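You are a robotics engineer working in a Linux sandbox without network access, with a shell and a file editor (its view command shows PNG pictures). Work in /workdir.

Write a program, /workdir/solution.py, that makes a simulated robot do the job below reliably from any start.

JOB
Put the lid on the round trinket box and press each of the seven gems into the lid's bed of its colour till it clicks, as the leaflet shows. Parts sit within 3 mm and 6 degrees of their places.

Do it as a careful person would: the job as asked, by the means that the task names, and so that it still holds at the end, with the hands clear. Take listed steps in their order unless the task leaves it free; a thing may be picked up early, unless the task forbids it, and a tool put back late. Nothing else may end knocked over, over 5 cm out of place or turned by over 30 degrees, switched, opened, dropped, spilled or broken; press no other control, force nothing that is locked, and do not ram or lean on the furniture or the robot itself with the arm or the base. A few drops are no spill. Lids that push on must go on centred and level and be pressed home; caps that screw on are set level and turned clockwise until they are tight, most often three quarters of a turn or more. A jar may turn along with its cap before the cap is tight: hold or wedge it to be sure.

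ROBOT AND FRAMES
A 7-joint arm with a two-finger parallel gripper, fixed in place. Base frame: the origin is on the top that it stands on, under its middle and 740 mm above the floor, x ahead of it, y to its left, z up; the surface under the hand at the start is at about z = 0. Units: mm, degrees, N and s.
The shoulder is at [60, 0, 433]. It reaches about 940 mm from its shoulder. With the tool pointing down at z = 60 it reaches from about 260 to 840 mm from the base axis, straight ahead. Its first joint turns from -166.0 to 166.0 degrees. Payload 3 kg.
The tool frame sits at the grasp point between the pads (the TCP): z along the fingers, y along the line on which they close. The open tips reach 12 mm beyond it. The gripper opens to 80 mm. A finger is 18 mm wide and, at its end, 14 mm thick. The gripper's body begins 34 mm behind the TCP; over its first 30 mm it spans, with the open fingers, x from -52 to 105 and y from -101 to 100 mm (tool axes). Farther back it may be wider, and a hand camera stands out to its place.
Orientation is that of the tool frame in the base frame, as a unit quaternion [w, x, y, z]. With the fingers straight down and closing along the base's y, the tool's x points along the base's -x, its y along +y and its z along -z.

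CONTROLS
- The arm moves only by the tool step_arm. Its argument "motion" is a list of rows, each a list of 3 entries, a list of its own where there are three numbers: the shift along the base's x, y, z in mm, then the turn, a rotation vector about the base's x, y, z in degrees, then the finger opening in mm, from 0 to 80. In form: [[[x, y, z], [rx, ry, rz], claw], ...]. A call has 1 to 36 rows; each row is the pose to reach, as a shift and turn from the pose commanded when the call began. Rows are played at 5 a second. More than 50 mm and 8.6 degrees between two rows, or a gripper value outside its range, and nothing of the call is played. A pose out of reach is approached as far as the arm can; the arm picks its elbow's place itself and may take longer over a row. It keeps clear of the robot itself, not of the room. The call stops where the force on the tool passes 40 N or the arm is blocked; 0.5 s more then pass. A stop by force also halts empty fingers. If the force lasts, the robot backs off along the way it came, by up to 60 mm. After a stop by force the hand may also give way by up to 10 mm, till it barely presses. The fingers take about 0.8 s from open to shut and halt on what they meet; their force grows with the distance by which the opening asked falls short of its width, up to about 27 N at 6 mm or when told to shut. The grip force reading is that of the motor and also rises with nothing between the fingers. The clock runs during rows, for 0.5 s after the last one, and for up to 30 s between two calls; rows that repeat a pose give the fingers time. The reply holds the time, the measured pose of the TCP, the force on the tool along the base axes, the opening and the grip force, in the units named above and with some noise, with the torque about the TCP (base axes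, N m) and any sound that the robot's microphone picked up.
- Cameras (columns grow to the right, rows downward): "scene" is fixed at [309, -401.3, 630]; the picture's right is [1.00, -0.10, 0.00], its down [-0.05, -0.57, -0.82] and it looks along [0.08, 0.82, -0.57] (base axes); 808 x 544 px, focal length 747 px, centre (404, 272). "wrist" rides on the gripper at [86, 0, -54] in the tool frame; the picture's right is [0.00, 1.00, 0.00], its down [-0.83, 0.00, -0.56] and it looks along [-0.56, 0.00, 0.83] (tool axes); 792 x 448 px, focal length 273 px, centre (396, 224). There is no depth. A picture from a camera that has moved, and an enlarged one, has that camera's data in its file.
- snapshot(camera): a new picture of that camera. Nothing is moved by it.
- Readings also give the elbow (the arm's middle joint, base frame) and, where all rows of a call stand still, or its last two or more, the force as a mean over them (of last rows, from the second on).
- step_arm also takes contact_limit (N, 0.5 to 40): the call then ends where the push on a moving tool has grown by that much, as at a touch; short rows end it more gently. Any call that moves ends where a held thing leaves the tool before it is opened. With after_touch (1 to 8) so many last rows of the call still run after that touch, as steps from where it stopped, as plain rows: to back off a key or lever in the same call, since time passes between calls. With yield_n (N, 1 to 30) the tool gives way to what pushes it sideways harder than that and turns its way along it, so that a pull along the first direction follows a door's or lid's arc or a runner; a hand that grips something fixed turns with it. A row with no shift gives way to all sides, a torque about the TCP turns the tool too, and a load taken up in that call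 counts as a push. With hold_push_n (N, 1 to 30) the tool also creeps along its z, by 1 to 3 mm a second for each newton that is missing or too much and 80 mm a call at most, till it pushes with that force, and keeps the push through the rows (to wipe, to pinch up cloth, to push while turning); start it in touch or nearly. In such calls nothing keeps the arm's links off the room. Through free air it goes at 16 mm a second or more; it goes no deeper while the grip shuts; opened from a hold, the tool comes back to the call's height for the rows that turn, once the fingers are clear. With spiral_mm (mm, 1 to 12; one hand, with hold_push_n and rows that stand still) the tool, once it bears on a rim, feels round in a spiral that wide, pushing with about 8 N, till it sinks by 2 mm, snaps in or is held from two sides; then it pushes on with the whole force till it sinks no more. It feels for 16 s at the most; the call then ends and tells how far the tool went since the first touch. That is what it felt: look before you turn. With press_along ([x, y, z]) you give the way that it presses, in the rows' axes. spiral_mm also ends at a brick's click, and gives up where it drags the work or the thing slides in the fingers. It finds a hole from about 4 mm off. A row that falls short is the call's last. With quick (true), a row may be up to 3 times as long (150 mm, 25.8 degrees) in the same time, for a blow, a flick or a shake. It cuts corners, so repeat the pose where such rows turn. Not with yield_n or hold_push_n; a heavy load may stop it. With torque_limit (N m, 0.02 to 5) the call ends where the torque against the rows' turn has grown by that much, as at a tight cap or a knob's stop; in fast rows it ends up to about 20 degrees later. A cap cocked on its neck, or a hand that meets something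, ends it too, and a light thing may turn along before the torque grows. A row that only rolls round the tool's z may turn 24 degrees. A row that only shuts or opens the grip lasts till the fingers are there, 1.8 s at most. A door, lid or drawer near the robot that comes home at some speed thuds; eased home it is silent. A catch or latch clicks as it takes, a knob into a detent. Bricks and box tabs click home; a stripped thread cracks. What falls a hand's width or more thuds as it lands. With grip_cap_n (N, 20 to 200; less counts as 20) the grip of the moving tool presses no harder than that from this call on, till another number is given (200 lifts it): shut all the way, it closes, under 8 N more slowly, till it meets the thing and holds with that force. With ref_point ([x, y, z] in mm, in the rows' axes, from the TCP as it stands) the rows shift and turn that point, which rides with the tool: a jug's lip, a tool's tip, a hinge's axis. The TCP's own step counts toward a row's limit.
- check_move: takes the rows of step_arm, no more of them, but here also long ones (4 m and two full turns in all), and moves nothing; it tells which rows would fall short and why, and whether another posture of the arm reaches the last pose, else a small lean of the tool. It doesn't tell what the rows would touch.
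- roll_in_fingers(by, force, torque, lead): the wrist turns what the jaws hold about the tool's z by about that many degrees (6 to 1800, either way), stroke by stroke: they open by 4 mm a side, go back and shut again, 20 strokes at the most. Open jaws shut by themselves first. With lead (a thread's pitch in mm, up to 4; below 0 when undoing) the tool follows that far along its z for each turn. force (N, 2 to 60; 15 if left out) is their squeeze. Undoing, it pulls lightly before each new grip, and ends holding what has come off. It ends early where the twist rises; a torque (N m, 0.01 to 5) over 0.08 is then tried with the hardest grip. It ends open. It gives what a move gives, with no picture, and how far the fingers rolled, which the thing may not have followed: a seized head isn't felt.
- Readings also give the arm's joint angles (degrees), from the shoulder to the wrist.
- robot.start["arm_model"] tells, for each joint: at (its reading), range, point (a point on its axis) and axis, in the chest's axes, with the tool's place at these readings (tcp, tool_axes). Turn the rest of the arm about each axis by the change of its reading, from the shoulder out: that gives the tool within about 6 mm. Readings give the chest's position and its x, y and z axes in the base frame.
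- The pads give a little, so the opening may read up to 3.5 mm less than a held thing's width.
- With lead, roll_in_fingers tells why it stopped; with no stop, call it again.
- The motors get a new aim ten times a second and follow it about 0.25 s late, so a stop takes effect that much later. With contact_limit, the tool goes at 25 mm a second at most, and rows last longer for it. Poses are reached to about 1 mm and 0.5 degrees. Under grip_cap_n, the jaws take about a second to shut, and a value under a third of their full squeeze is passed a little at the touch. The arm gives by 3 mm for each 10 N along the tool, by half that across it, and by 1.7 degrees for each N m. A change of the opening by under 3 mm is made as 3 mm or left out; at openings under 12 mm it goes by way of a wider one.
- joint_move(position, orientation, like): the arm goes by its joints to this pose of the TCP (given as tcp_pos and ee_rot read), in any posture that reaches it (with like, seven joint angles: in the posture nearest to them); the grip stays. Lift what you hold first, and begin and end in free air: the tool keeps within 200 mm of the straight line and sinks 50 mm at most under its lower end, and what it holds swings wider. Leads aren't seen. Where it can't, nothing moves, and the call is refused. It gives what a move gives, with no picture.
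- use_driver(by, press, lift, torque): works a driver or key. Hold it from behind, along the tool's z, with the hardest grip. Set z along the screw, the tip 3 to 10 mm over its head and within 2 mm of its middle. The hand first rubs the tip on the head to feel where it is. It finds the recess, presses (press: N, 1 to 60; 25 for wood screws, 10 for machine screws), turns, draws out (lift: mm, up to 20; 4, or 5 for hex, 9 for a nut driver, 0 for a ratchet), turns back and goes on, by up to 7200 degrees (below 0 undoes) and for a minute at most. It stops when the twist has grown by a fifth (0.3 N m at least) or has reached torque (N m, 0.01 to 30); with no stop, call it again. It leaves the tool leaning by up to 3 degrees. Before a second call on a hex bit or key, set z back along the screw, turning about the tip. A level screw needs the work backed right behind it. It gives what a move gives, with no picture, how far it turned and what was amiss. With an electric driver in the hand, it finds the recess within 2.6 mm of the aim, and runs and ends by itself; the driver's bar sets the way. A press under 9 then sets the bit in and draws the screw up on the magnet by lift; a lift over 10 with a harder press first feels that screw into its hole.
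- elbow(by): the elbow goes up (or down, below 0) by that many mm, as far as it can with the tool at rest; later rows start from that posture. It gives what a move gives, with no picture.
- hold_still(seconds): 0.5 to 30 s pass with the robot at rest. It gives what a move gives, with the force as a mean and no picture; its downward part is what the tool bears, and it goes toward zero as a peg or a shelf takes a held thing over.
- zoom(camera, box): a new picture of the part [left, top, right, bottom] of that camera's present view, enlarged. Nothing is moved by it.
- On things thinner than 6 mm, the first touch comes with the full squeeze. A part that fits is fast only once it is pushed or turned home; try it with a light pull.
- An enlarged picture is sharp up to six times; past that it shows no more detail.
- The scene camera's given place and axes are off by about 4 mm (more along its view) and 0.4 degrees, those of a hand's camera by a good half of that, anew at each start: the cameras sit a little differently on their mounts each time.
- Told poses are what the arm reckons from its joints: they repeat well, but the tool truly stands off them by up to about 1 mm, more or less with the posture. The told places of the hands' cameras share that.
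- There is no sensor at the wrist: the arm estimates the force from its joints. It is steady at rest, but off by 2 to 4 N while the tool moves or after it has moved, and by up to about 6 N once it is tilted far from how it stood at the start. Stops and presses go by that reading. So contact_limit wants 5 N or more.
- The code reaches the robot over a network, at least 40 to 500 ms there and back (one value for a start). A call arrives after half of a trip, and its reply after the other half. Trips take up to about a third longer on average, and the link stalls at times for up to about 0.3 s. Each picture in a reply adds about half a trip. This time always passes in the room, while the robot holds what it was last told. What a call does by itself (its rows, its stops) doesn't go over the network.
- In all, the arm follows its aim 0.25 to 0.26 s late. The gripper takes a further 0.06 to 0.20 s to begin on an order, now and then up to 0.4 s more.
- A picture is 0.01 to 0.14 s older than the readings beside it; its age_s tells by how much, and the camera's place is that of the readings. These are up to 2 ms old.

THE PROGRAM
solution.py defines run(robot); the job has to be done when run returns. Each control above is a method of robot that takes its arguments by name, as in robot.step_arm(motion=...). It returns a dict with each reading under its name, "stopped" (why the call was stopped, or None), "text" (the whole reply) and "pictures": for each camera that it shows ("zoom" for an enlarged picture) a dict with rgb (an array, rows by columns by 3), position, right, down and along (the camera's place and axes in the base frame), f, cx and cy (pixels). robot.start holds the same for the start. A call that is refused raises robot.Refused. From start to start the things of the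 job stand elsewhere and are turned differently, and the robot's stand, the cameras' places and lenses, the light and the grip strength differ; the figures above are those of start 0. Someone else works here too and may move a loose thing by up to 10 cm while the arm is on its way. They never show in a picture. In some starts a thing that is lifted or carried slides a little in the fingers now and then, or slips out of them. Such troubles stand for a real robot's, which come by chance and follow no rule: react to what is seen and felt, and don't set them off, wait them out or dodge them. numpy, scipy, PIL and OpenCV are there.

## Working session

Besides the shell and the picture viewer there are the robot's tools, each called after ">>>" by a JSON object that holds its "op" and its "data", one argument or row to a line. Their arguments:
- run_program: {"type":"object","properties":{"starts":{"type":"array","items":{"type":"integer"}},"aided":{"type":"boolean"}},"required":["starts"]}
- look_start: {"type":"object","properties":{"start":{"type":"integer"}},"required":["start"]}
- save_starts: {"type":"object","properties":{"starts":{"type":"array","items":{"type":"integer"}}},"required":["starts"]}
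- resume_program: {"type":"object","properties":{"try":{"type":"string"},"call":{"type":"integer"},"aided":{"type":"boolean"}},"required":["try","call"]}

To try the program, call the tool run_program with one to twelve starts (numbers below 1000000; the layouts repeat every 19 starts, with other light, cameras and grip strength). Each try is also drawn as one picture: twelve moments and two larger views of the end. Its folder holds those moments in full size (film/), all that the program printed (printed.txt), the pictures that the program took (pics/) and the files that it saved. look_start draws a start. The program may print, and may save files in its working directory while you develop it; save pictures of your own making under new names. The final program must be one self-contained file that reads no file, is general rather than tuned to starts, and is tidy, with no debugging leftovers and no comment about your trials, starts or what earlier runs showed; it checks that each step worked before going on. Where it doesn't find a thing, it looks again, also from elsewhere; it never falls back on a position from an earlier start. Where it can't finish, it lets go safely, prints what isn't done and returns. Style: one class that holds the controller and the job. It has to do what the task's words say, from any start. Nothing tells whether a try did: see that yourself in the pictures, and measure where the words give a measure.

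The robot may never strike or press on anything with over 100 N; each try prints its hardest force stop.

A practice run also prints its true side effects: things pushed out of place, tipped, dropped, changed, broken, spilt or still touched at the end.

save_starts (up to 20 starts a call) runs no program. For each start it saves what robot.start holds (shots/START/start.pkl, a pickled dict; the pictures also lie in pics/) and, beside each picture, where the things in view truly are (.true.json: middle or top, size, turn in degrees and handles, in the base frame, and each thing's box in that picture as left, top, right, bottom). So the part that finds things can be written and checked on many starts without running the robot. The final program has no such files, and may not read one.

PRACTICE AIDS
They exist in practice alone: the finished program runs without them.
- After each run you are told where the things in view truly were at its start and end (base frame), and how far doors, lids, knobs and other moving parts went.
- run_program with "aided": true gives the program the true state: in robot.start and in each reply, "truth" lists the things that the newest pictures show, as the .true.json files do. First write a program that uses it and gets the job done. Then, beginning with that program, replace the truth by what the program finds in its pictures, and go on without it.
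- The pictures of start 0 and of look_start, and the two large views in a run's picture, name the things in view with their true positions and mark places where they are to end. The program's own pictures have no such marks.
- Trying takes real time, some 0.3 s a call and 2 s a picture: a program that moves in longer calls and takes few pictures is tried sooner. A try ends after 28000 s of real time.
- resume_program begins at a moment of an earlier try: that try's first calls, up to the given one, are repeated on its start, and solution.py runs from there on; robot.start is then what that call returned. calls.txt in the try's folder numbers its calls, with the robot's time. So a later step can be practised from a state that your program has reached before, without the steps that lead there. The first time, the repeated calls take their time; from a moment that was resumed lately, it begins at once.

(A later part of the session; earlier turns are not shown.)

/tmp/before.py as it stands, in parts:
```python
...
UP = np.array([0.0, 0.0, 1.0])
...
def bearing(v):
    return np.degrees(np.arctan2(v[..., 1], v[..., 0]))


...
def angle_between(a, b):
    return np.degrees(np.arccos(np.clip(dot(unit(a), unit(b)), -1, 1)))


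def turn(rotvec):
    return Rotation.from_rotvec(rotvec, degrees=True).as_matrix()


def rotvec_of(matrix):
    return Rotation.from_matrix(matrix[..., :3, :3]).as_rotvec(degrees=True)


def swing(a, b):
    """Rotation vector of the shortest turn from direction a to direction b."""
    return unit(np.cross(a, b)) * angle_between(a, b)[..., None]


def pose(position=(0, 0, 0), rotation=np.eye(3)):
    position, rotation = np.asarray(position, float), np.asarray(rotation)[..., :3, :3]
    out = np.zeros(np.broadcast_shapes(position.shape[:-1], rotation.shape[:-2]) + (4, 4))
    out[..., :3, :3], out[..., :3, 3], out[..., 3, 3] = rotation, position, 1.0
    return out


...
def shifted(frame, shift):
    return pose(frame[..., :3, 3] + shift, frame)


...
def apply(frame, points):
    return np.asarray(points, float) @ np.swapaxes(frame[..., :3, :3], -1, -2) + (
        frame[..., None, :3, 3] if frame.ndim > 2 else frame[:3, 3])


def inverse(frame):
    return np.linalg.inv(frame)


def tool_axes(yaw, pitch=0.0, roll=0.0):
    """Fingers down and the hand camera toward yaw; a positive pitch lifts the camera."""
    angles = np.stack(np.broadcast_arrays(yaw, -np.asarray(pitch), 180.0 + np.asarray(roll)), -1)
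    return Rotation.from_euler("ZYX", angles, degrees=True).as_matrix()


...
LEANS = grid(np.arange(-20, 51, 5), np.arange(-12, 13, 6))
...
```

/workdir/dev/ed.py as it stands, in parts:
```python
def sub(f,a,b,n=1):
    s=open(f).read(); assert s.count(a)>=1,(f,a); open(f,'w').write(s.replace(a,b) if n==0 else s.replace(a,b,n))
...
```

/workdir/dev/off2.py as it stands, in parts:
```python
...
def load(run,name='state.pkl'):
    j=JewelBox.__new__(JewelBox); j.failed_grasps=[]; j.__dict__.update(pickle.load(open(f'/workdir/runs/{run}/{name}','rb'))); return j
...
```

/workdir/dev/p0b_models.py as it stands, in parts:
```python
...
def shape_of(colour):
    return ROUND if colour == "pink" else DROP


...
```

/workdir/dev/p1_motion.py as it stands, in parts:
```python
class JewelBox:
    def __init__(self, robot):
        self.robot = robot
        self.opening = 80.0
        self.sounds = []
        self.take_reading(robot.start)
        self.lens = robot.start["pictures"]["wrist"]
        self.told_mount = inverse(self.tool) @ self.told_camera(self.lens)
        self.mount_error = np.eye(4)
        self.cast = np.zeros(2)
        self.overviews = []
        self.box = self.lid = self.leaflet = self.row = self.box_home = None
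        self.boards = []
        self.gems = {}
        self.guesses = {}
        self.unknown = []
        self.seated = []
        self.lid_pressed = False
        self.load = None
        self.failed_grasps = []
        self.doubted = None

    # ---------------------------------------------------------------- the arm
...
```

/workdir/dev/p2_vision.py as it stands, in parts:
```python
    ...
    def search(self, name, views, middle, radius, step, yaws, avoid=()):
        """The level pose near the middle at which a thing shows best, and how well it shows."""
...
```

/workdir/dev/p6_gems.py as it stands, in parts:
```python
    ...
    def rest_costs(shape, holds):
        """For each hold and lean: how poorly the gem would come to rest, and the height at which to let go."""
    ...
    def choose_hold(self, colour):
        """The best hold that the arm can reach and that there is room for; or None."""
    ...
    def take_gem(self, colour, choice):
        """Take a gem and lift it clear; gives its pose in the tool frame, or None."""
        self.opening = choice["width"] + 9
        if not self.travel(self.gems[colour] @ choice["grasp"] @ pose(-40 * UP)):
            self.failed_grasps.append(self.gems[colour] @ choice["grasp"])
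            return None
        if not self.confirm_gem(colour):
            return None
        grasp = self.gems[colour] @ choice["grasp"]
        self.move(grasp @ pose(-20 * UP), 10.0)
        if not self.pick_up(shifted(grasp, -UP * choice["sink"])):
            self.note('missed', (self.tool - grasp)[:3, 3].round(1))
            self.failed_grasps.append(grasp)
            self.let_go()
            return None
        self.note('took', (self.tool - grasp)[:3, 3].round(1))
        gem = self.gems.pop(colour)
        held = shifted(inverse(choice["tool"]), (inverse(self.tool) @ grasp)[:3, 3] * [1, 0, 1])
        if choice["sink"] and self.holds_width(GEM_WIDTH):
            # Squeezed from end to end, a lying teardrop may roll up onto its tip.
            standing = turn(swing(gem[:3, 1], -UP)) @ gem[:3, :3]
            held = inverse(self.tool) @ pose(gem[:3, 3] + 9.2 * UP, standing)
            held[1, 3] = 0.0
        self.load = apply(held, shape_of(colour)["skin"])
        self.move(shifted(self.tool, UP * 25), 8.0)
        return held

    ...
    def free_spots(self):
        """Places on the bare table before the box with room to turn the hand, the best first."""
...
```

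View /tmp/s206.png

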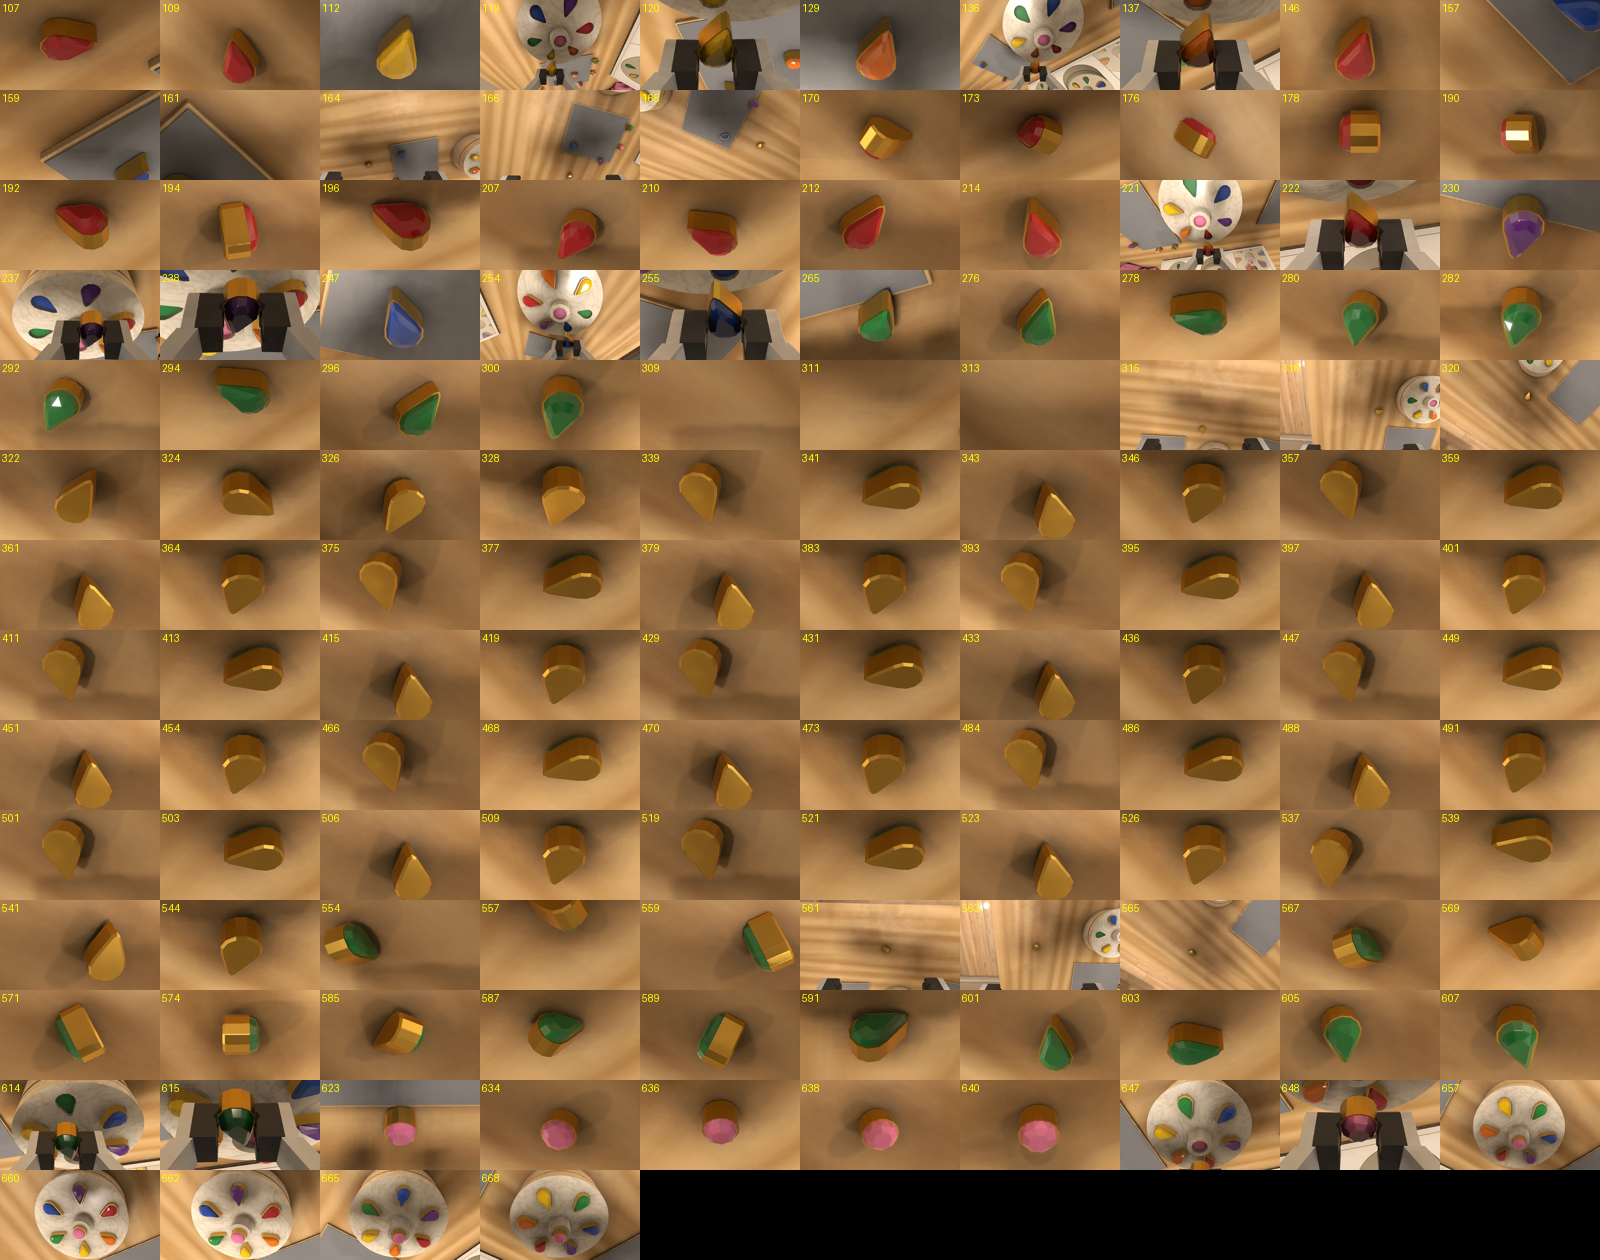

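View /tmp/s208.png

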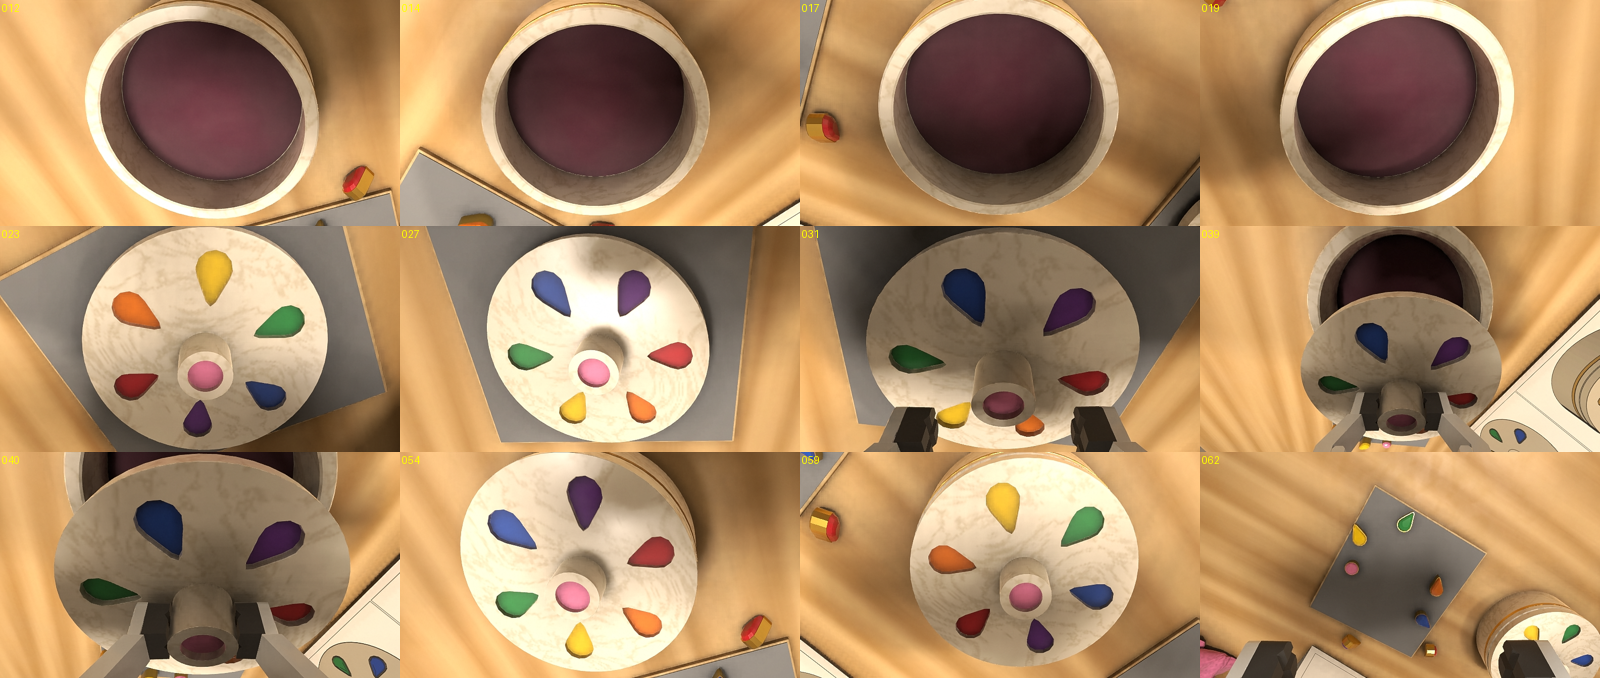

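```bash
cd /workdir; grep -h -E "tilt 1[5-8][0-9]" runs/0[23]*/notes.txt | grep " == " | cut -c1-200 | head -40; echo; grep -n "note(" dev/p5_lid.py dev/p6_gems.py | cut -c1-220
```

```text
[301 #164] == yellow [631.6 238.5  11.3] tilt 179 low 3.2 cost 319 room 3.5 width 16.5 sink 0.0 slant 1 roll 0 seats False | F [-1, 0, -1] w 79.9  
[318 #178] == orange [ 199.1 -545.4   11.4] tilt 180 low 3.4 cost 342 room 3.9 width 26.4 sink 0.0 slant 0 roll 0 seats False | F [-2, 0, 0] w 24.1  
[326 #184] == yellow [ 170.8 -492.8   63.1] tilt 180 low 55.1 cost 502 room 0.7 width 22.5 sink 0.0 slant 0 roll 0 seats False | F [0, -1, 0] w 79.9  
[390 #224] == yellow [ 168.4 -491.1   63.2] tilt 179 low 55.1 cost 502 room 0.7 width 21.4 sink 0.0 slant 0 roll 0 seats False | F [-1, 0, 1] w 79.9  
[974 #478] == pink [ 240.9 -405.    85.3] tilt 179 low 77.2 cost 324 room 0.8 width 16.5 sink 0.0 slant 1 roll 0 seats False | F [-1, -1, 1] w 80.1  
[1004 #495] == pink [ 240.9 -404.9   85.4] tilt 179 low 77.3 cost 323 room 0.9 width 16.5 sink 0.0 slant 1 roll 0 seats False | F [-1, 0, 0] w 79.6  
[566 #300] == pink [ -39.7 -547.1    8.4] tilt 180 low 0.3 cost 282 room 3.8 width 16.5 sink 0.0 slant 20 roll 0 seats False | F [1, -2, 0] w 80.0  
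[692 #338] == blue [519.6 105.9   8.6] tilt 180 low 0.6 cost 309 room 3.0 width 16.5 sink 0.0 slant 10 roll 0 seats False | F [0, 0, 0] w 79.5  
[592 #324] == pink [ 126.7 -439.1   85.4] tilt 179 low 77.4 cost 328 room 0.9 width 16.5 sink 0.0 slant 1 roll 0 seats False | F [-1, 1, 0] w 80.0  
[953 #486] == purple [227.4 484.4  68.6] tilt 180 low 60.5 None | F [1, -1, -1] w 79.7  

dev/p5_lid.py:43:        self.note('confirm_lid', round(share, 2), (inverse(self.lid) @ lid)[:3, 3].round(1), rotvec_of(inverse(self.lid) @ lid).round(1))
dev/p5_lid.py:65:        self.note('take_lid', best, room[best], cost[best])
dev/p5_lid.py:91:        self.note('box', round(share, 2), (box - self.box)[:3, 3].round(1))
dev/p5_lid.py:99:        self.note('lid touch', (self.tool - home)[:3, 3].round(1))
dev/p5_lid.py:125:            self.note('lid at', self.lid[:3, 3].round(1), rotvec_of(self.lid).round(1))
dev/p5_lid.py:154:            self.note('drawn', (self.tool @ held - self.lid)[:3, 3].round(1))
dev/p5_lid.py:166:            self.note('draw_box', shift.round(1), spin.round(1))
dev/p6_gems.py:28:        self.note('confirm_gem', colour, round(share, 2), (frame - self.gems[colour])[:3, 3].round(1))
dev/p6_gems.py:112:            self.note('missed', (self.tool - grasp)[:3, 3].round(1))
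dev/p6_gems.py:116:        self.note('took', (self.tool - grasp)[:3, 3].round(1))
dev/p6_gems.py:150:            self.note('make_room', shift.round(), choice is not None and self.info)
dev/p6_gems.py:195:                self.note('stroke', bite, start[:3, 3].round(), (end - start)[:3, 3].round(), self.polar(start)[3:].round())
dev/p6_gems.py:198:                    self.note('stroke down', (self.tool - start)[:3, 3].round(1))
dev/p6_gems.py:234:            self.note('put_down', spot.round(), lean, round(costs.min()), cost.argmin() * 10, np.round(cost.min()), 'tilt', round(angle_between(gems[0, :3, 2], UP)))
dev/p6_gems.py:239:            self.note('set', round(self.tool[2, 3] - height, 1))
dev/p6_gems.py:256:        self.note('in hand', round(fits[0][0], 2), round(share, 2), (found - held)[:3, 3].round(1), rotvec_of(found @ inverse(held)).round(1))
dev/p6_gems.py:271:        self.note('touch', (self.tool - home)[:3, 3].round(1))
dev/p6_gems.py:274:            self.note('spiral', (self.tool - home)[:3, 3].round(1))
dev/p6_gems.py:277:            self.note('push', (self.tool - home)[:3, 3].round(1))
dev/p6_gems.py:312:            self.note('press touch', (self.tool - end)[:3, 3].round(1))
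dev/p6_gems.py:315:            self.note('press', (self.tool - end)[:3, 3].round(1))
dev/p6_gems.py:343:            self.note('==', desc(colour, self.gems[colour]), 'press' if pressed else None if choice is None else self.info)
```

```bash
cd /workdir; cat dev/final.py dev/build.sh dev/ed.py dev/off2.py; cat dev/x_cfg.py dev/x_drop.py; ls dev; ls runs | tail -30
```

```text
import glob,re,py_compile,shutil
D='/workdir/dev/'
src=''.join(open(f).read() for f in [D+'p0_head.py',D+'p0b_models.py']+sorted(glob.glob(D+'p[1-9]_*.py')))
out=[l for l in src.split('\n') if not re.match(r'\s*(self\.note\(|self\.info = |self\.dump\(|if "as was asked")',l)]
open('/workdir/solution.py','w').write('\n'.join(out))
compile('\n'.join(out),'solution.py','exec')
cd /workdir; cat dev/p0_head.py dev/p0b_models.py dev/p[1-9]_*.py "$@" > solution.py; python -m py_compile solution.py; rm -rf __pycache__
def sub(f,a,b,n=1):
    s=open(f).read(); assert s.count(a)>=1,(f,a); open(f,'w').write(s.replace(a,b) if n==0 else s.replace(a,b,n))
def between(f,a,b,new):
    s=open(f).read(); i=s.index(a); k=s.index(b,i) if b else len(s); open(f,'w').write(s[:i]+new+s[k:])
import pickle, json, glob, numpy as np, cv2, time
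D='/workdir/dev/'
exec(''.join(open(f).read() for f in [D+'p0_head.py',D+'p0b_models.py']+sorted(glob.glob(D+'p[1-9]_*.py'))+[D+'x_common.py']))
np.set_printoptions(precision=2,suppress=True,linewidth=200)
JewelBox.note=lambda j,*a: print('   ',*a)
def load(run,name='state.pkl'):
    j=JewelBox.__new__(JewelBox); j.failed_grasps=[]; j.__dict__.update(pickle.load(open(f'/workdir/runs/{run}/{name}','rb'))); return j
def view(j,run,n,width=80.,**k):
    f=glob.glob(f'/workdir/runs/{run}/pics/{n:03d}_*.json')[0]; d=json.load(open(f))
    d['rgb']=cv2.imread(f[:-4]+'png')[...,::-1].copy(); j.reading=dict(j.reading,grip_width=width)
    return j.view_of(d,**k)
def draw(j,v,edges,F,col=(0,255,255),im=None):
    im=v['rgb'].copy() if im is None else im
    P,_=edges(apply(inverse(F),v['camera'][:3,3]))
    for p in j.pixels(v,apply(F,P)): cv2.circle(im,tuple(np.round(p*16).astype(int)),24,col,-1,cv2.LINE_AA,4)
    return im
def picmap(run):
    calls=[int(l.split()[0]) for l in open(f'/workdir/runs/{run}/log.txt') if l.split()[1:2]==['zoom']]
    pics=sorted(int(f.split('/')[-1].split('_')[0]) for f in glob.glob(f'/workdir/runs/{run}/pics/*_zoom.json'))
    return dict(zip(calls,pics))
def views_before(j,run,call,k=3,**kw):
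    m=picmap(run); return [view(j,run,m[c],**kw) for c in sorted(c for c in m if c<=call)[-k:]]
def montage(ims,cols,W,out='/workdir/view/m.png'):
    ims=[cv2.resize(np.ascontiguousarray(i),(W,int(i.shape[0]*W/i.shape[1])),interpolation=cv2.INTER_AREA) for i in ims]
    H=max(i.shape[0] for i in ims); ims=[np.pad(i,((0,H-i.shape[0]),(0,0),(0,0))) for i in ims]
    while len(ims)%cols: ims.append(ims[0]*0)
    cv2.imwrite(out,np.vstack([np.hstack(ims[i:i+cols]) for i in range(0,len(ims),cols)])[...,::-1])
DROPS=dict(lid=0,gem=5,lid_zone=(20,125),gem_zone=(0,85),p_lid=1,p_gem=0.6,limit=2500)
# practice only: drops what is carried, to exercise the recoveries
def run(robot):
    rng=np.random.default_rng(int(abs(robot.start['pictures']['scene']['rgb'].astype(int).sum()))%100000)
    left=dict(lid=DROPS['lid'],gem=DROPS['gem'])
    def hook(s,k):
        rows=k['motion']
        if not j.holding() or len(k)>1 or len(rows)<4 or rows[-1][2]!=0: return None
        kind='lid' if j.reading['grip_width']>25.5 and not j.lid_is_on() else 'gem'
        if left[kind]<=0: return None
        P=j.tool[:3,3]+np.array([r[0] for r in rows]); d=np.linalg.norm((P-j.box[:3,3])[:,:2],axis=1)
        lo,hi=DROPS[kind+'_zone']
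        ok=np.nonzero((d>=lo)&(d<hi)&(P[:,2]>72))[0]
        if not len(ok) or rng.random()>DROPS['p_'+kind]: return None
        i=int(rng.choice(ok)); left[kind]-=1
        s.raw('step_arm',motion=rows[:i+1]+[rows[i]])
        w=j.reading['grip_width']+8
        s.raw('step_arm',motion=[[[0,0,0],[0,0,0],w]]*3)
        j.take_reading(s.raw('step_arm',motion=[[[0,0,8],[0,0,0],w],[[0,0,16],[0,0,0],w]]))
        r=s.raw('step_arm',motion=[[[0,0,0],[0,0,0],0]]*3)
        j.note('#### DROPPED',kind,P[i].round(),'d',round(d[i])); j.dump(f'drop_{s.n}.pkl')
        return dict(r,stopped='the held thing left the tool')
    j=JewelBox(Logged(robot,DROPS.get('limit',2500),hook)); guarded(j.run)
build.sh
ed.py
explore_base.py
final.py
layouts.py
mont.py
off.py
off2.py
old
p0_head.py
p0b_models.py
p1_motion.py
p2_vision.py
p3_find.py
p4_survey.py
p5_lid.py
p6_gems.py
p7_job.py
sheet.py
show.sh
sum.sh
t1.py
t10.py
t11.py
t12.py
t13.py
t14.py
t15.py
t16.py
t17.py
t18.py
t19.py
t2.py
t20.py
t21.py
t22.py
t23.py
t3.py
t4.py
t5.py
t6.py
t7.py
t8.py
t9.py
u.py
x_cfg.py
x_collect.py
x_common.py
x_drop.py
x_full.py
x_gap.py
x_layouts.py
x_lie.py
x_peek.py
x_phys.py
x_t.py
x_touch.py
034_start10
034_start13
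034_start15
034_start18
034_start4
034_start6
035_start10
036_start10
037_start126
037_start127
037_start128
037_start129
037_start130
037_start131
037_start132
037_start134
037_start137
037_start141
038_start200
038_start201
038_start202
038_start203
038_start204
038_start205
038_start206
038_start207
038_start208
038_start209
038_start210
038_start211
```

```bash
cd /workdir; for f in runs/0[23]*/notes.txt; do awk -v f=$f '/ == /{ if (p) {print "   next:", substr($0,1,110); p=0} if ($0 ~ /tilt 1[5-8][0-9]/) {print f; print "   " substr($0,1,140); p=1} } /put_down|\] set /{ if (p) print "   " substr($0,1,90)}' $f; done; cat dev/x_lie.py; cat dev/t16.py | head -40
```

```text
runs/022_start12/notes.txt
   [301 #164] == yellow [631.6 238.5  11.3] tilt 179 low 3.2 cost 319 room 3.5 width 16.5 sink 0.0 slant 1 roll 0 seats False | F [-1, 0, -1] w
   [311 #170] put_down [542. -59.   0.] [50.  0.] 221 190 10.0 tilt 130 | F [-1, 0, -3] w 15.
   next: [355 #192] == yellow [ 436.5 -142.7    7.1] tilt 90 low 0.6 cost 201 room 1.7 width 24.8 sink 1.4 slant 5 roll
runs/022_start2/notes.txt
   [318 #178] == orange [ 199.1 -545.4   11.4] tilt 180 low 3.4 cost 342 room 3.9 width 26.4 sink 0.0 slant 0 roll 0 seats False | F [-2, 0, 0]
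   [328 #184] put_down [ -12. -479.    0.] [50.  0.] 206 100 5.0 tilt 130 | F [-1, -1, -2] w 
   [338 #187] set 0.2 | F [-2, 0, -1] w 25.2 stopped in row 10: the force on the tool changed
   next: [353 #195] == orange [  -8.9 -471.7   10. ] tilt 44 low 0.7 cost 177 room 2.3 width 26.4 sink 0.0 slant 21 rol
runs/022_start3/notes.txt
   [326 #184] == yellow [ 170.8 -492.8   63.1] tilt 180 low 55.1 cost 502 room 0.7 width 22.5 sink 0.0 slant 0 roll 0 seats False | F [0, -1, 0
   [337 #190] put_down [ -11. -514.    0.] [50.  0.] 202 100 6.0 tilt 130 | F [1, -2, -1] w 1
   next: [356 #202] == yellow [ 151.8 -497.1   67.8] tilt 0 low 60.3 cost 0 room 4.7 width 16.5 sink 0.0 slant 0 roll 0
runs/022_start3/notes.txt
   [390 #224] == yellow [ 168.4 -491.1   63.2] tilt 179 low 55.1 cost 502 room 0.7 width 21.4 sink 0.0 slant 0 roll 0 seats False | F [-1, 0, 1
   [404 #230] put_down [ -11. -514.    0.] [50.  0.] 204 100 6.0 tilt 130 | F [0, 0, -2] w 14
   [412 #232] set -0.4 | F [-3, 1, 3] w 14.9 stopped in row 10: the force on the tool changed
   next: [426 #240] == yellow [ -12.8 -500.6    8.1] tilt 0 low 0.6 cost 0 room 6.6 width 16.5 sink 0.0 slant 0 roll 0 
runs/023_start5/notes.txt
   [974 #478] == pink [ 240.9 -405.    85.3] tilt 179 low 77.2 cost 324 room 0.8 width 16.5 sink 0.0 slant 1 roll 0 seats False | F [-1, -1, 1]
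   next: [1004 #495] == pink [ 240.9 -404.9   85.4] tilt 179 low 77.3 cost 323 room 0.9 width 16.5 sink 0.0 slant 1 rol
runs/023_start5/notes.txt
   [1004 #495] == pink [ 240.9 -404.9   85.4] tilt 179 low 77.3 cost 323 room 0.9 width 16.5 sink 0.0 slant 1 roll 0 seats False | F [-1, 0, 0]
   [1016 #501] put_down [  41. -520.    0.] [50.  0.] 200 110 5.0 tilt 130 | F [0, -2, 0] w 1
   [1026 #504] set 0.2 | F [0, -1, 3] w 15.6 stopped in row 10: the force on the tool changed
   next: [1043 #512] == pink [  34.8 -504.2    7.8] tilt 0 low 0.3 cost 0 room 6.3 width 16.5 sink 0.0 slant 0 roll 0 s
runs/026_start1/notes.txt
   [566 #300] == pink [ -39.7 -547.1    8.4] tilt 180 low 0.3 cost 282 room 3.8 width 16.5 sink 0.0 slant 20 roll 0 seats False | F [1, -2, 0] 
   [581 #307] put_down [ -11. -514.    0.] [50.  0.] 180 100 25.0 tilt 110 | F [1, 1, -1] w 1
   [588 #309] set 0.3 | F [2, -2, 1] w 15.7 stopped in row 10: the force on the tool changed 
   next: [604 #317] == pink [ -15.2 -511.4    9.2] tilt 90 low 0.7 cost 164 room 3.3 width 16.5 sink 0.0 slant 11 roll 
runs/037_start126/notes.txt
   [692 #338] == blue [519.6 105.9   8.6] tilt 180 low 0.6 cost 309 room 3.0 width 16.5 sink 0.0 slant 10 roll 0 seats False | F [0, 0, 0] w 79
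   [708 #345] put_down [588. -61.   0.] [50.  6.] 216 190 25.0 tilt 120 | F [-1, 1, 0] w 15.7
   [715 #347] set 3.5 | F [-1, -1, 2] w 15.7 stopped in row 8: the force on the tool changed 
   next: [732 #355] == blue [573.5 -78.5   6.9] tilt 90 low 0.4 cost 213 room 1.6 width 24.8 sink 1.4 slant 20 roll 0 s
runs/037_start131/notes.txt
   [592 #324] == pink [ 126.7 -439.1   85.4] tilt 179 low 77.4 cost 328 room 0.9 width 16.5 sink 0.0 slant 1 roll 0 seats False | F [-1, 1, 0] 
   [605 #330] put_down [-106. -506.    0.] [45.  0.] 204 90 5.0 tilt 135 | F [-1, 2, 1] w 15.
   [612 #332] set -0.1 | F [1, 1, 2] w 15.5 stopped in row 10: the force on the tool changed 
   next: [627 #340] == pink [-104.7 -487.4    7.8] tilt 0 low 0.3 cost 0 room 6.3 width 16.5 sink 0.0 slant 0 roll 0 se
runs/037_start132/notes.txt
   [953 #486] == purple [227.4 484.4  68.6] tilt 180 low 60.5 None | F [1, -1, -1] w 79.7  
   next: [1000 #503] == purple [225.5 500.3  67. ] tilt 90 low 60.5 None | F [0, -1, 0] w 79.7  
def run(robot):
    j=JewelBox(robot); t0=time.time()
    print(j.find_workplace(),j.locate_box(),j.box[:3,3].round(1),j.mount_error[:3,3].round(1),j.reading['time_s'])
    print(j.locate_lid(),j.lid[:3,3].round(1),bearing(j.lid[:3,0]).round(1),j.reading['time_s'],j.reading['joint angles'])
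    j.survey(j.boards[0][:3,3],160)
    for c,G in j.gems.items(): print(desc(c,G))
    print(j.reading['time_s'],time.time()-t0)
    pickle.dump({k:v for k,v in j.__dict__.items() if k not in('robot','overviews')},open('state.pkl','wb'))
exec(open('/workdir/dev/off2.py').read())
import sys
j=load(sys.argv[1],sys.argv[2]); j.load=None; j.unknown=[]
rng=np.random.default_rng(1)
col=sys.argv[3]; sh=shape_of(col); j.gems.pop(col,None)
if col in j.seated: j.seated.remove(col)
def rand_gem(p):
    kind=rng.choice(['up','side','down'],p=[.35,.5,.15])
    R=np.eye(3) if kind=='up' else turn([180,0,0]) if kind=='down' else turn(swing(sh['sides'][rng.integers(2)],-UP))
    R=turn(UP*rng.uniform(0,360))@R
    G=pose(p-R@sh['middle'],R); S=apply(G,sh['skin'])
    return shifted(G,UP*(j.ground(S).max()-S[:,2].min()+0.2)),kind
def test(name,gen,n):
    bad=[];t=time.time();costs=[]
    for i in range(n):
        G,k=gen(); j.gems[col]=G
        c=j.choose_hold(col)
        if c is None:
            t1=time.time(); s=next(j.strokes(col),None); t1=round(time.time()-t1,1)
            if s is not None:
                tool,a,b=s; sh_=(b-a)[:3,3]-0.4*(tool-a)[:3,3]; p=apply(inverse(j.leaflet),j.middle_of(col)).round().tolist()
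                j.gems[col]=shifted(G,sh_)
                print('  ',k,p,'drag' if gap_between(tool,a)<1 else 'push',(sh_@j.leaflet[:3,:3]).round(),j.polar(a)[3:].round(),'hold after',j.choose_hold(col) is not None,t1,flush=True)
            else: bad.append((str(k),apply(inverse(j.leaflet),j.middle_of(col)).round().tolist(),t1))
    print(name,len(bad),'/',n,round((time.time()-t)/n,1),'s',bad,flush=True)
def at_leaflet():
    G,k=rand_gem(apply(j.leaflet,[rng.uniform(-200,200),-20,0]))
    S=apply(inverse(j.leaflet)@G,sh['skin']); d=(S[:,2]*158/265-S[:,1]).min()-rng.uniform(-2,3)
    return shifted(G,j.leaflet[:3,1]*d),k
def at_box():
    u=heading(rng.uniform(0,360))
    G,k=rand_gem(j.box[:3,3]+85*u); S=apply(G,sh['skin'])-j.box[:3,3]
    return shifted(G,-u*(np.hypot(S[:,0],S[:,1]).min()-66-rng.uniform(0,6))),k
def on_lid():
    pts=j.obstacles([col])[0]; pts=pts[(pts[:,2]>62)&(np.linalg.norm((pts-j.lid[:3,3])[:,:2],axis=1)<70)]
    while True:
        G,k=rand_gem(j.lid[:3,3]+rng.uniform(22,58)*heading(rng.uniform(0,360)))
        S=apply(G,sh['skin'])
        H=ConvexHull(S).equations
        if S[:,2].min()>55 and ((pts@H[:,:3].T+H[:,3]).max(1)>0.5).all(): return G,k
```

```bash
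cd /workdir; python - <<'E'
import glob,re,collections
# transitions of the tilt over a put-down, in all logged runs
T=collections.Counter()
for f in sorted(glob.glob('runs/0[23]*/notes.txt')):
    prev=None; pd=None; bad=False
    for l in open(f):
        m=re.search(r'== (\w+) \[.*?\] tilt (\d+).*?(?:width ([\d.]+))?',l)
        if m:
            c,t=m[1],int(m[2]); w=re.search(r'width ([\d.]+) sink ([\d.]+)',l)
            k=lambda t:'up' if t<35 else 'side' if t<140 else 'down'
            if prev and prev[0]==c and pd and not bad: T[(c=='pink',k(prev[1]),prev[2],k(t))]+=1
            prev=(c,t,(w[1] if w and w[1] in('16.5','15.5','26.4','24.8') else 'pinch')); pd=None; bad=False
        elif 'put_down' in l: pd=l
        elif 'left the tool' in l: bad=True
for k in sorted(T): print(k,T[k])
E
```

```text
(False, 'down', '16.5', 'side') 1
(False, 'down', '26.4', 'side') 1
(False, 'down', 'pinch', 'up') 1
(False, 'side', '15.5', 'side') 14
(False, 'side', '16.5', 'up') 1
(False, 'side', '24.8', 'side') 12
(False, 'side', '24.8', 'up') 56
(False, 'side', '26.4', 'up') 8
(False, 'side', 'pinch', 'side') 14
(False, 'side', 'pinch', 'up') 1
(False, 'up', '16.5', 'up') 21
(False, 'up', '26.4', 'up') 4
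(False, 'up', 'pinch', 'up') 13
(True, 'down', '16.5', 'side') 1
(True, 'down', '16.5', 'up') 2
(True, 'side', '16.5', 'side') 3
(True, 'side', '16.5', 'up') 6
(True, 'up', '16.5', 'up') 4
```

```bash
cd /workdir; grep -H "lid touch" runs/0[23]*/notes.txt | sed 's/runs.//; s/.notes.txt//' | cut -c1-75 | awk '{print}' | paste - - | cut -c1-170 | tail -45; grep -n "rest_costs" -A16 dev/p6_gems.py | sed -n 1,22p; grep -n "def set_gem" -A34 dev/p6_gems.py
```

```text
021_start12:[197 #112] lid touch [-0.3  0.1 -0.3] | F [2, 1, -3] w 27.7 sto	022_start12:[194 #107] lid touch [-0.2  0.3  0. ] | F [-2, -1, -4] w 27.7 s
022_start2:[181 #104] lid touch [-0.5 -0.   0.1] | F [-1, -1, -5] w 27.7 st	022_start3:[174 #100] lid touch [-0.8 -0.5  0.2] | F [0, 0, -2] w 27.7 stop
022_start5:[145 #78] lid touch [-0.1 -0.5 -0.3] | F [0, -1, -2] w 27.8 stop	023_start12:[192 #104] lid touch [ 0.6  0.9 -0.1] | F [-1, 0, -6] w 27.7 st
023_start2:[130 #78] lid touch [ 0.2 -0.4 -0.3] | F [-2, -1, -3] w 27.7 sto	023_start3:[127 #76] lid touch [ 0.7  0.1 -0.1] | F [0, -2, -4] w 27.7 stop
023_start5:[144 #77] lid touch [ 0.  -0.5 -0.5] | F [-2, 0, -3] w 27.8 stop	026_start0:[66 #35] lid touch [0.3 0.  1.1] | F [-4, 0, -2] w 27.7 stopped 
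026_start1:[55 #30] lid touch [ 0.1 -0.1  0.7] | F [-1, 0, -2] w 27.2 stopp	026_start10:[56 #30] lid touch [ 0.2 -0.3  0. ] | F [1, -1, 0] w 27.0 stopp
026_start11:[65 #33] lid touch [-0.1 -0.1  1.2] | F [-2, 0, -4] w 27.4 stop	026_start13:[73 #36] lid touch [ 0.1 -0.6 -0. ] | F [0, 0, -2] w 27.7 stopp
026_start14:[72 #32] lid touch [0.4 0.3 3. ] | F [0, 1, -3] w 27.7 stopped 	026_start15:[58 #30] lid touch [ 0.2 -0.5 -0. ] | F [2, -1, -3] w 27.9 stop
026_start16:[77 #36] lid touch [ 0.  -0.3 -0.6] | F [1, -1, -3] w 27.8 stop	026_start4:[58 #30] lid touch [ 0.1 -0.3 -0.4] | F [0, 2, 0] w 26.9 stopped
026_start6:[57 #31] lid touch [0.2 0.3 0.6] | F [1, 0, -2] w 27.6 stopped i	026_start7:[57 #31] lid touch [-0.8 -0.2 -0.2] | F [2, 1, -1] w 27.1 stoppe
026_start9:[82 #38] lid touch [ 0.5 -0.3  0.3] | F [1, 1, -1] w 27.8 stoppe	029_start0:[110 #60] lid touch [ 0.1 -0.2  0.4] | F [-2, 0, -3] w 27.6 stop
029_start1:[54 #30] lid touch [ 0.3 -0.6  0.2] | F [0, -1, -1] w 27.8 stopp	029_start11:[64 #33] lid touch [0.3 0.5 1.2] | F [-1, 0, -4] w 27.6 stopped
029_start12:[69 #37] lid touch [ 0.8 -0.4 -0.3] | F [-1, 2, -4] w 27.1 stop	029_start17:[113 #63] lid touch [ 0.3 -0.8  0. ] | F [0, 0, -1] w 27.6 stop
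029_start18:[64 #35] lid touch [0.3 0.2 0.1] | F [-1, 0, -4] w 27.0 stopped	029_start2:[60 #36] lid touch [-0.1  0.4  0.2] | F [-1, -2, -3] w 27.0 stop
029_start27:[105 #57] lid touch [ 0.9 -0.3  0.5] | F [-1, 0, -4] w 27.5 sto	029_start3:[86 #51] lid touch [ 0.5 -0.1 -0.2] | F [0, -1, -4] w 27.7 stopp
029_start5:[68 #37] lid touch [ 0.6 -0.2  4.4] | F [-2, 0, -4] w 27.0 stopp	032_start114:[116 #57] lid touch [ 1.   0.4 -0.5] | F [0, 2, -2] w 27.7 sto
032_start118:[54 #30] lid touch [-0.2 -0.5  0. ] | F [-1, 0, -2] w 26.9 sto	033_start0:[110 #60] lid touch [-0.1 -0.2 -0.1] | F [-3, 0, -3] w 27.7 stop
033_start114:[113 #57] lid touch [ 0.2 -0.3 -0.1] | F [0, 2, -3] w 27.7 sto	034_start10:[54 #30] lid touch [0.2 0.3 0.1] | F [1, 0, 0] w 27.0 stopped i
034_start13:[72 #36] lid touch [-0.1 -0.3 -0.2] | F [0, 1, -2] w 27.7 stopp	034_start15:[56 #30] lid touch [ 0.3 -0.8 -0.1] | F [0, 0, -2] w 27.9 stopp
034_start18:[64 #35] lid touch [0.1 0.4 0.3] | F [-2, -1, -1] w 27.0 stoppe	034_start4:[56 #30] lid touch [ 0.1  0.3 -0. ] | F [0, 1, -3] w 26.9 stoppe
034_start6:[56 #31] lid touch [0.3 0.4 0.3] | F [-1, -1, -2] w 27.8 stopped	037_start126:[69 #31] lid touch [0.2 0.4 0. ] | F [0, -1, -3] w 27.0 stoppe
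037_start127:[62 #30] lid touch [-0.1 -0.5  0. ] | F [-1, 0, -4] w 27.8 sto	037_start128:[63 #31] lid touch [-0.1 -0.1  0. ] | F [-1, 0, -2] w 27.8 sto
037_start129:[59 #35] lid touch [0.2 0.2 0.5] | F [-1, 0, -6] w 27.8 stoppe	037_start130:[89 #44] lid touch [-0.  -0.5  0.4] | F [0, 0, -3] w 27.0 stop
037_start131:[58 #31] lid touch [ 0.3  0.2 -0.2] | F [0, 1, -2] w 27.0 stop	037_start132:[63 #33] lid touch [0.6 0.8 0.6] | F [2, 0, -2] w 27.8 stopped
037_start134:[54 #31] lid touch [ 0.1 -0.1 -0. ] | F [0, 1, 0] w 27.8 stopp	037_start137:[80 #45] lid touch [ 0.6 -0.4  0.3] | F [-1, -1, 2] w 27.0 sto
037_start141:[109 #57] lid touch [-0.   0.  -0.2] | F [0, 0, -2] w 27.8 sto	
34:    def rest_costs(shape, holds):
35-        """For each hold and lean: how poorly the gem would come to rest, and the height at which to let go."""
36-        down = -tool_axes(0.0, *LEANS.T)[:, 2]
37-        gravity = np.einsum("nij,lj->nli", holds[:, :3, :3], down)
38-        gem_depth = (gravity @ shape["skin"].T).max(2) - np.einsum("nli,ni->nl", gravity, holds[:, :3, 3])
39-        hand_depth = np.max([(grid(*box.T) @ down.T).max(0) + (0.5 if i < 4 else 5.0)
40-                             for i, box in enumerate(hand_boxes(30.0))], 0)
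41-        fall = np.maximum(hand_depth - gem_depth, 0)
42-        foot = (unit(gravity * [1, 1, 0]) @ (shape["outline"](-1.0) - 0.55 * shape["middle"]).T).max(2)
43-        tipping = angle_between(gravity, -UP) / np.degrees(np.arctan2(np.maximum(foot, 6), 7.0))
44-        askew = np.degrees(np.arccos(np.clip((gravity @ shape["sides"].T).max(2), -1, 1)))
45-        cost = np.where(tipping < 0.75, 80 * tipping, 150 + askew) + 3 * fall + np.abs(LEANS) @ [0.2, 0.6]
46-        return np.where(fall < 8, cost, np.inf), gem_depth + fall
47-
48-    def pinches(self, colour):
49-        """Holds that only pinch the gem's middle, from any side, and leave it to turn in the fingers."""
50-        gem, middle = self.gems[colour], self.middle_of(colour)
--
72:        purpose = np.minimum(seating, 90 + self.rest_costs(shape, tools)[0].min(1))
73-        return [dict(h, grasp=h["tool"] @ PADS @ pose(rotation=turn([skew, 0, 0])) @ inverse(PADS),
74-                     seats=seating[i] < np.inf, cost=h["cost"] + purpose[i] + 2.5 * abs(skew))
75-                for i, h in enumerate(holds)
334:    def set_gem(self, colour):
335-        """Get one gem into its bed, however it lies and whatever befalls it on the way."""
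336-        near, pressed = self.row[:3, 3], False
337-        for _ in range(20):
338-            if not (self.lid_is_on() or self.close_box()) or not self.find_gem(colour, near):
339-                return False
340-            near, self.gems[colour] = self.middle_of(colour), self.settled(colour)
341-            pressed = not pressed and self.lies_in_bed(colour)
342-            choice = None if pressed else self.choose_hold(colour)
343-            self.note('==', desc(colour, self.gems[colour]), 'press' if pressed else None if choice is None else self.info)
344-            if pressed:
345-                done = self.press_gem(colour)
346-            elif choice is not None:
347-                done, near = self.carry_gem(colour, choice)
348-            elif self.make_room(colour):
349-                done = False
350-            else:
351-                done, near = False, self.slide_gem(colour)
352-            if near is None:
353-                return False
354-            self.gems.pop(colour, None)
355-            self.guesses.pop(colour, None)
356-            if done:
357-                self.seated.append(colour)
358-                return True
359-            if np.linalg.norm((near - self.lid[:3, 3])[:2]) < LID_RADIUS + 30:
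360-                self.locate_lid()
361-            self.examine([near])
362-        return False
```

```bash
cd /workdir; for d in runs/038_start2* runs/031_start*; do awk -v d=$d 'NR<70 && $4=="step_arm" && $2-p>7.5 {s=s" #"$1":"$2-p} {p=$2} END{print d, s}' $d/calls.txt; done
```

```text
runs/038_start200  #9:7.9 #15:7.9 #21:7.7 #28:7.9 #34:8.5
runs/038_start201 
runs/038_start202 
runs/038_start203 
runs/038_start204 
runs/038_start205 
runs/038_start206 
runs/038_start207 
runs/038_start208  #34:17.5
runs/038_start209 
runs/038_start210 
runs/038_start211 
runs/031_start114 
runs/031_start115 
runs/031_start116 
runs/031_start117 
runs/031_start118 
runs/031_start119 
runs/031_start120  #7:7.6 #31:8.2
runs/031_start121 
runs/031_start122  #7:8
runs/031_start123  #7:7.7
runs/031_start124  #8:7.8
runs/031_start125 
```

```bash
cd /workdir; cp -r dev bak/dev_1030; python - <<'E'
import sys; sys.path.insert(0,'dev')
from ed import *
f='dev/p6_gems.py'
sub(f,'''        cost = np.where(tipping < 0.75, 80 * tipping, 150 + askew) + 3 * fall + np.abs(LEANS) @ [0.2, 0.6]
        return np.where(fall < 8, cost, np.inf), gem_depth + fall
''','''        on_crown = np.clip(np.degrees(np.arctan2(np.maximum(foot, 6), 4.0)) + 5 - angle_between(gravity, UP), 0, 30)
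        cost = np.where(tipping < 0.75, 80 * tipping, 150 + askew + 3 * on_crown)
        return np.where(fall < 8, cost + 3 * fall + np.abs(LEANS) @ [0.2, 0.6], np.inf), gem_depth + fall
''')
sub(f,'''        purpose = np.minimum(seating, 90 + self.rest_costs(shape, tools)[0].min(1))
''','''        repeats = sum(np.linalg.norm(rotvec_of(tools @ inverse(used)), axis=1) < 45 for used in self.used_holds)
        purpose = np.minimum(seating, 90 + self.rest_costs(shape, tools)[0].min(1) + 30 * repeats)
''')
sub(f,'''        gem = self.gems.pop(colour)
''','''        gem = self.gems.pop(colour)
        self.used_holds.append(choice["tool"])
''')
sub(f,'''        near, pressed = self.row[:3, 3], False
''','''        near, pressed, self.used_holds = self.row[:3, 3], False, []
''')
sub('dev/p1_motion.py','''        self.failed_grasps = []
''','''        self.failed_grasps = []
        self.used_holds = []
''')
sub('dev/off2.py','j.failed_grasps=[];','j.failed_grasps=[]; j.used_holds=[];')
E
cat > dev/t24.py <<'E'
exec(open('/workdir/dev/off2.py').read())
import sys
run=sys.argv[1]; j=load(run,sorted(glob.glob(f'/workdir/runs/{run}/drop_*.pkl'))[0].split('/')[-1]); j.load=None; j.unknown=[]; j.failed_grasps=[]
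spot=j.free_spots()[0]
for col in ('green','pink'):
    sh=shape_of(col)
    for kind in ('down','side'):
      for yaw in range(0,360,60):
        R=turn(UP*yaw)@(turn([180,0,0]) if kind=='down' else turn(swing(sh['sides'][0],-UP)))
        G=pose(spot-R@sh['middle'],R); G=shifted(G,-UP*(apply(G,sh['skin'])[:,2].min()-0.4))
        j.gems[col]=G; j.used_holds=[]; out=[]
        for rep in range(4):
            c=j.choose_hold(col); j.used_holds.append(c['tool'])
            costs,_=j.rest_costs(sh,c['tool'][None]); lean=LEANS[costs.argmin()]
            g=c['tool'][:3,:3]@(-tool_axes(0.,*lean)[2])
            out.append(f"w{c['width']:.1f} c{c['cost']:.0f} tilt{angle_between(g,-UP):.0f} dir{bearing(g):.0f}")
        print(col,kind,yaw,' | '.join(out),flush=True)
    j.gems.pop(col)
E
python dev/t24.py 037_start127
```

```text
green down 0 w26.4 c322 tilt115 dir0 | w26.4 c322 tilt115 dir-180 | w26.4 c352 tilt115 dir0 | w16.5 c358 tilt119 dir66
green down 60 w26.4 c322 tilt115 dir0 | w16.5 c331 tilt109 dir67 | w26.4 c331 tilt120 dir6 | w26.4 c345 tilt120 dir-180
green down 120 w16.5 c331 tilt109 dir113 | w26.4 c322 tilt115 dir-180 | w26.4 c331 tilt120 dir6 | w16.5 c361 tilt109 dir113
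green down 180 w26.4 c322 tilt115 dir-180 | w26.4 c322 tilt115 dir0 | w16.5 c331 tilt109 dir113 | w26.4 c352 tilt115 dir-180
green down 240 w26.4 c322 tilt115 dir-180 | w26.4 c331 tilt120 dir174 | w26.4 c345 tilt120 dir0 | w16.5 c331 tilt109 dir67
green down 300 w26.4 c322 tilt115 dir0 | w26.4 c331 tilt120 dir174 | w16.5 c358 tilt119 dir66 | w26.4 c352 tilt115 dir0
green side 0 w24.8 c190 tilt30 dir25 | w24.8 c220 tilt30 dir25 | w15.5 c246 tilt90 dir25 | w24.8 c250 tilt30 dir25
green side 60 w24.8 c209 tilt35 dir31 | w24.8 c239 tilt35 dir31 | w15.5 c246 tilt90 dir25 | w15.5 c246 tilt90 dir25
green side 120 w24.8 c182 tilt25 dir25 | w24.8 c212 tilt25 dir25 | w15.5 c246 tilt90 dir25 | w24.8 c242 tilt25 dir25
green side 180 w24.8 c182 tilt25 dir25 | w24.8 c212 tilt25 dir25 | w15.5 c246 tilt90 dir25 | w24.8 c242 tilt25 dir25
green side 240 w24.8 c182 tilt25 dir25 | w24.8 c212 tilt25 dir25 | w15.5 c246 tilt90 dir25 | w15.5 c246 tilt90 dir25
green side 300 w15.5 c246 tilt90 dir25 | w15.5 c246 tilt90 dir25 | w24.8 c265 tilt90 dir25 | w15.5 c276 tilt90 dir25
pink down 0 w16.5 c286 tilt110 dir-30 | w16.5 c286 tilt110 dir30 | w16.5 c286 tilt110 dir165 | w16.5 c286 tilt110 dir-90
pink down 60 w16.5 c286 tilt110 dir30 | w16.5 c286 tilt110 dir90 | w16.5 c286 tilt110 dir-135 | w16.5 c286 tilt110 dir-15
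pink down 120 w16.5 c286 tilt110 dir90 | w16.5 c286 tilt110 dir150 | w16.5 c286 tilt110 dir-75 | w16.5 c286 tilt110 dir45
pink down 180 w16.5 c286 tilt110 dir150 | w16.5 c286 tilt110 dir-150 | w16.5 c286 tilt110 dir-15 | w16.5 c286 tilt110 dir105
pink down 240 w16.5 c286 tilt110 dir-150 | w16.5 c286 tilt110 dir-90 | w16.5 c286 tilt110 dir45 | w16.5 c286 tilt110 dir150
pink down 300 w16.5 c286 tilt110 dir-90 | w16.5 c286 tilt110 dir-30 | w16.5 c286 tilt110 dir105 | w16.5 c286 tilt110 dir-135
pink side 0 w16.5 c150 tilt25 dir0 | w16.5 c180 tilt25 dir0 | w16.5 c210 tilt25 dir0 | w16.5 c240 tilt90 dir-0
pink side 60 w16.5 c159 tilt35 dir-0 | w16.5 c189 tilt35 dir-0 | w16.5 c219 tilt35 dir-0 | w15.5 c245 tilt90 dir0
pink side 120 w16.5 c159 tilt35 dir-0 | w16.5 c189 tilt35 dir-0 | w16.5 c219 tilt35 dir-0 | w15.5 c245 tilt90 dir0
pink side 180 w16.5 c150 tilt25 dir0 | w16.5 c180 tilt25 dir0 | w16.5 c153 tilt30 dir-0 | w16.5 c210 tilt25 dir0
pink side 240 w16.5 c150 tilt25 dir0 | w16.5 c153 tilt30 dir-0 | w16.5 c180 tilt25 dir0 | w16.5 c183 tilt30 dir-0
pink side 300 w16.5 c153 tilt30 dir-0 | w16.5 c183 tilt30 dir-0 | w16.5 c213 tilt30 dir-0 | w15.5 c245 tilt90 dir0
```

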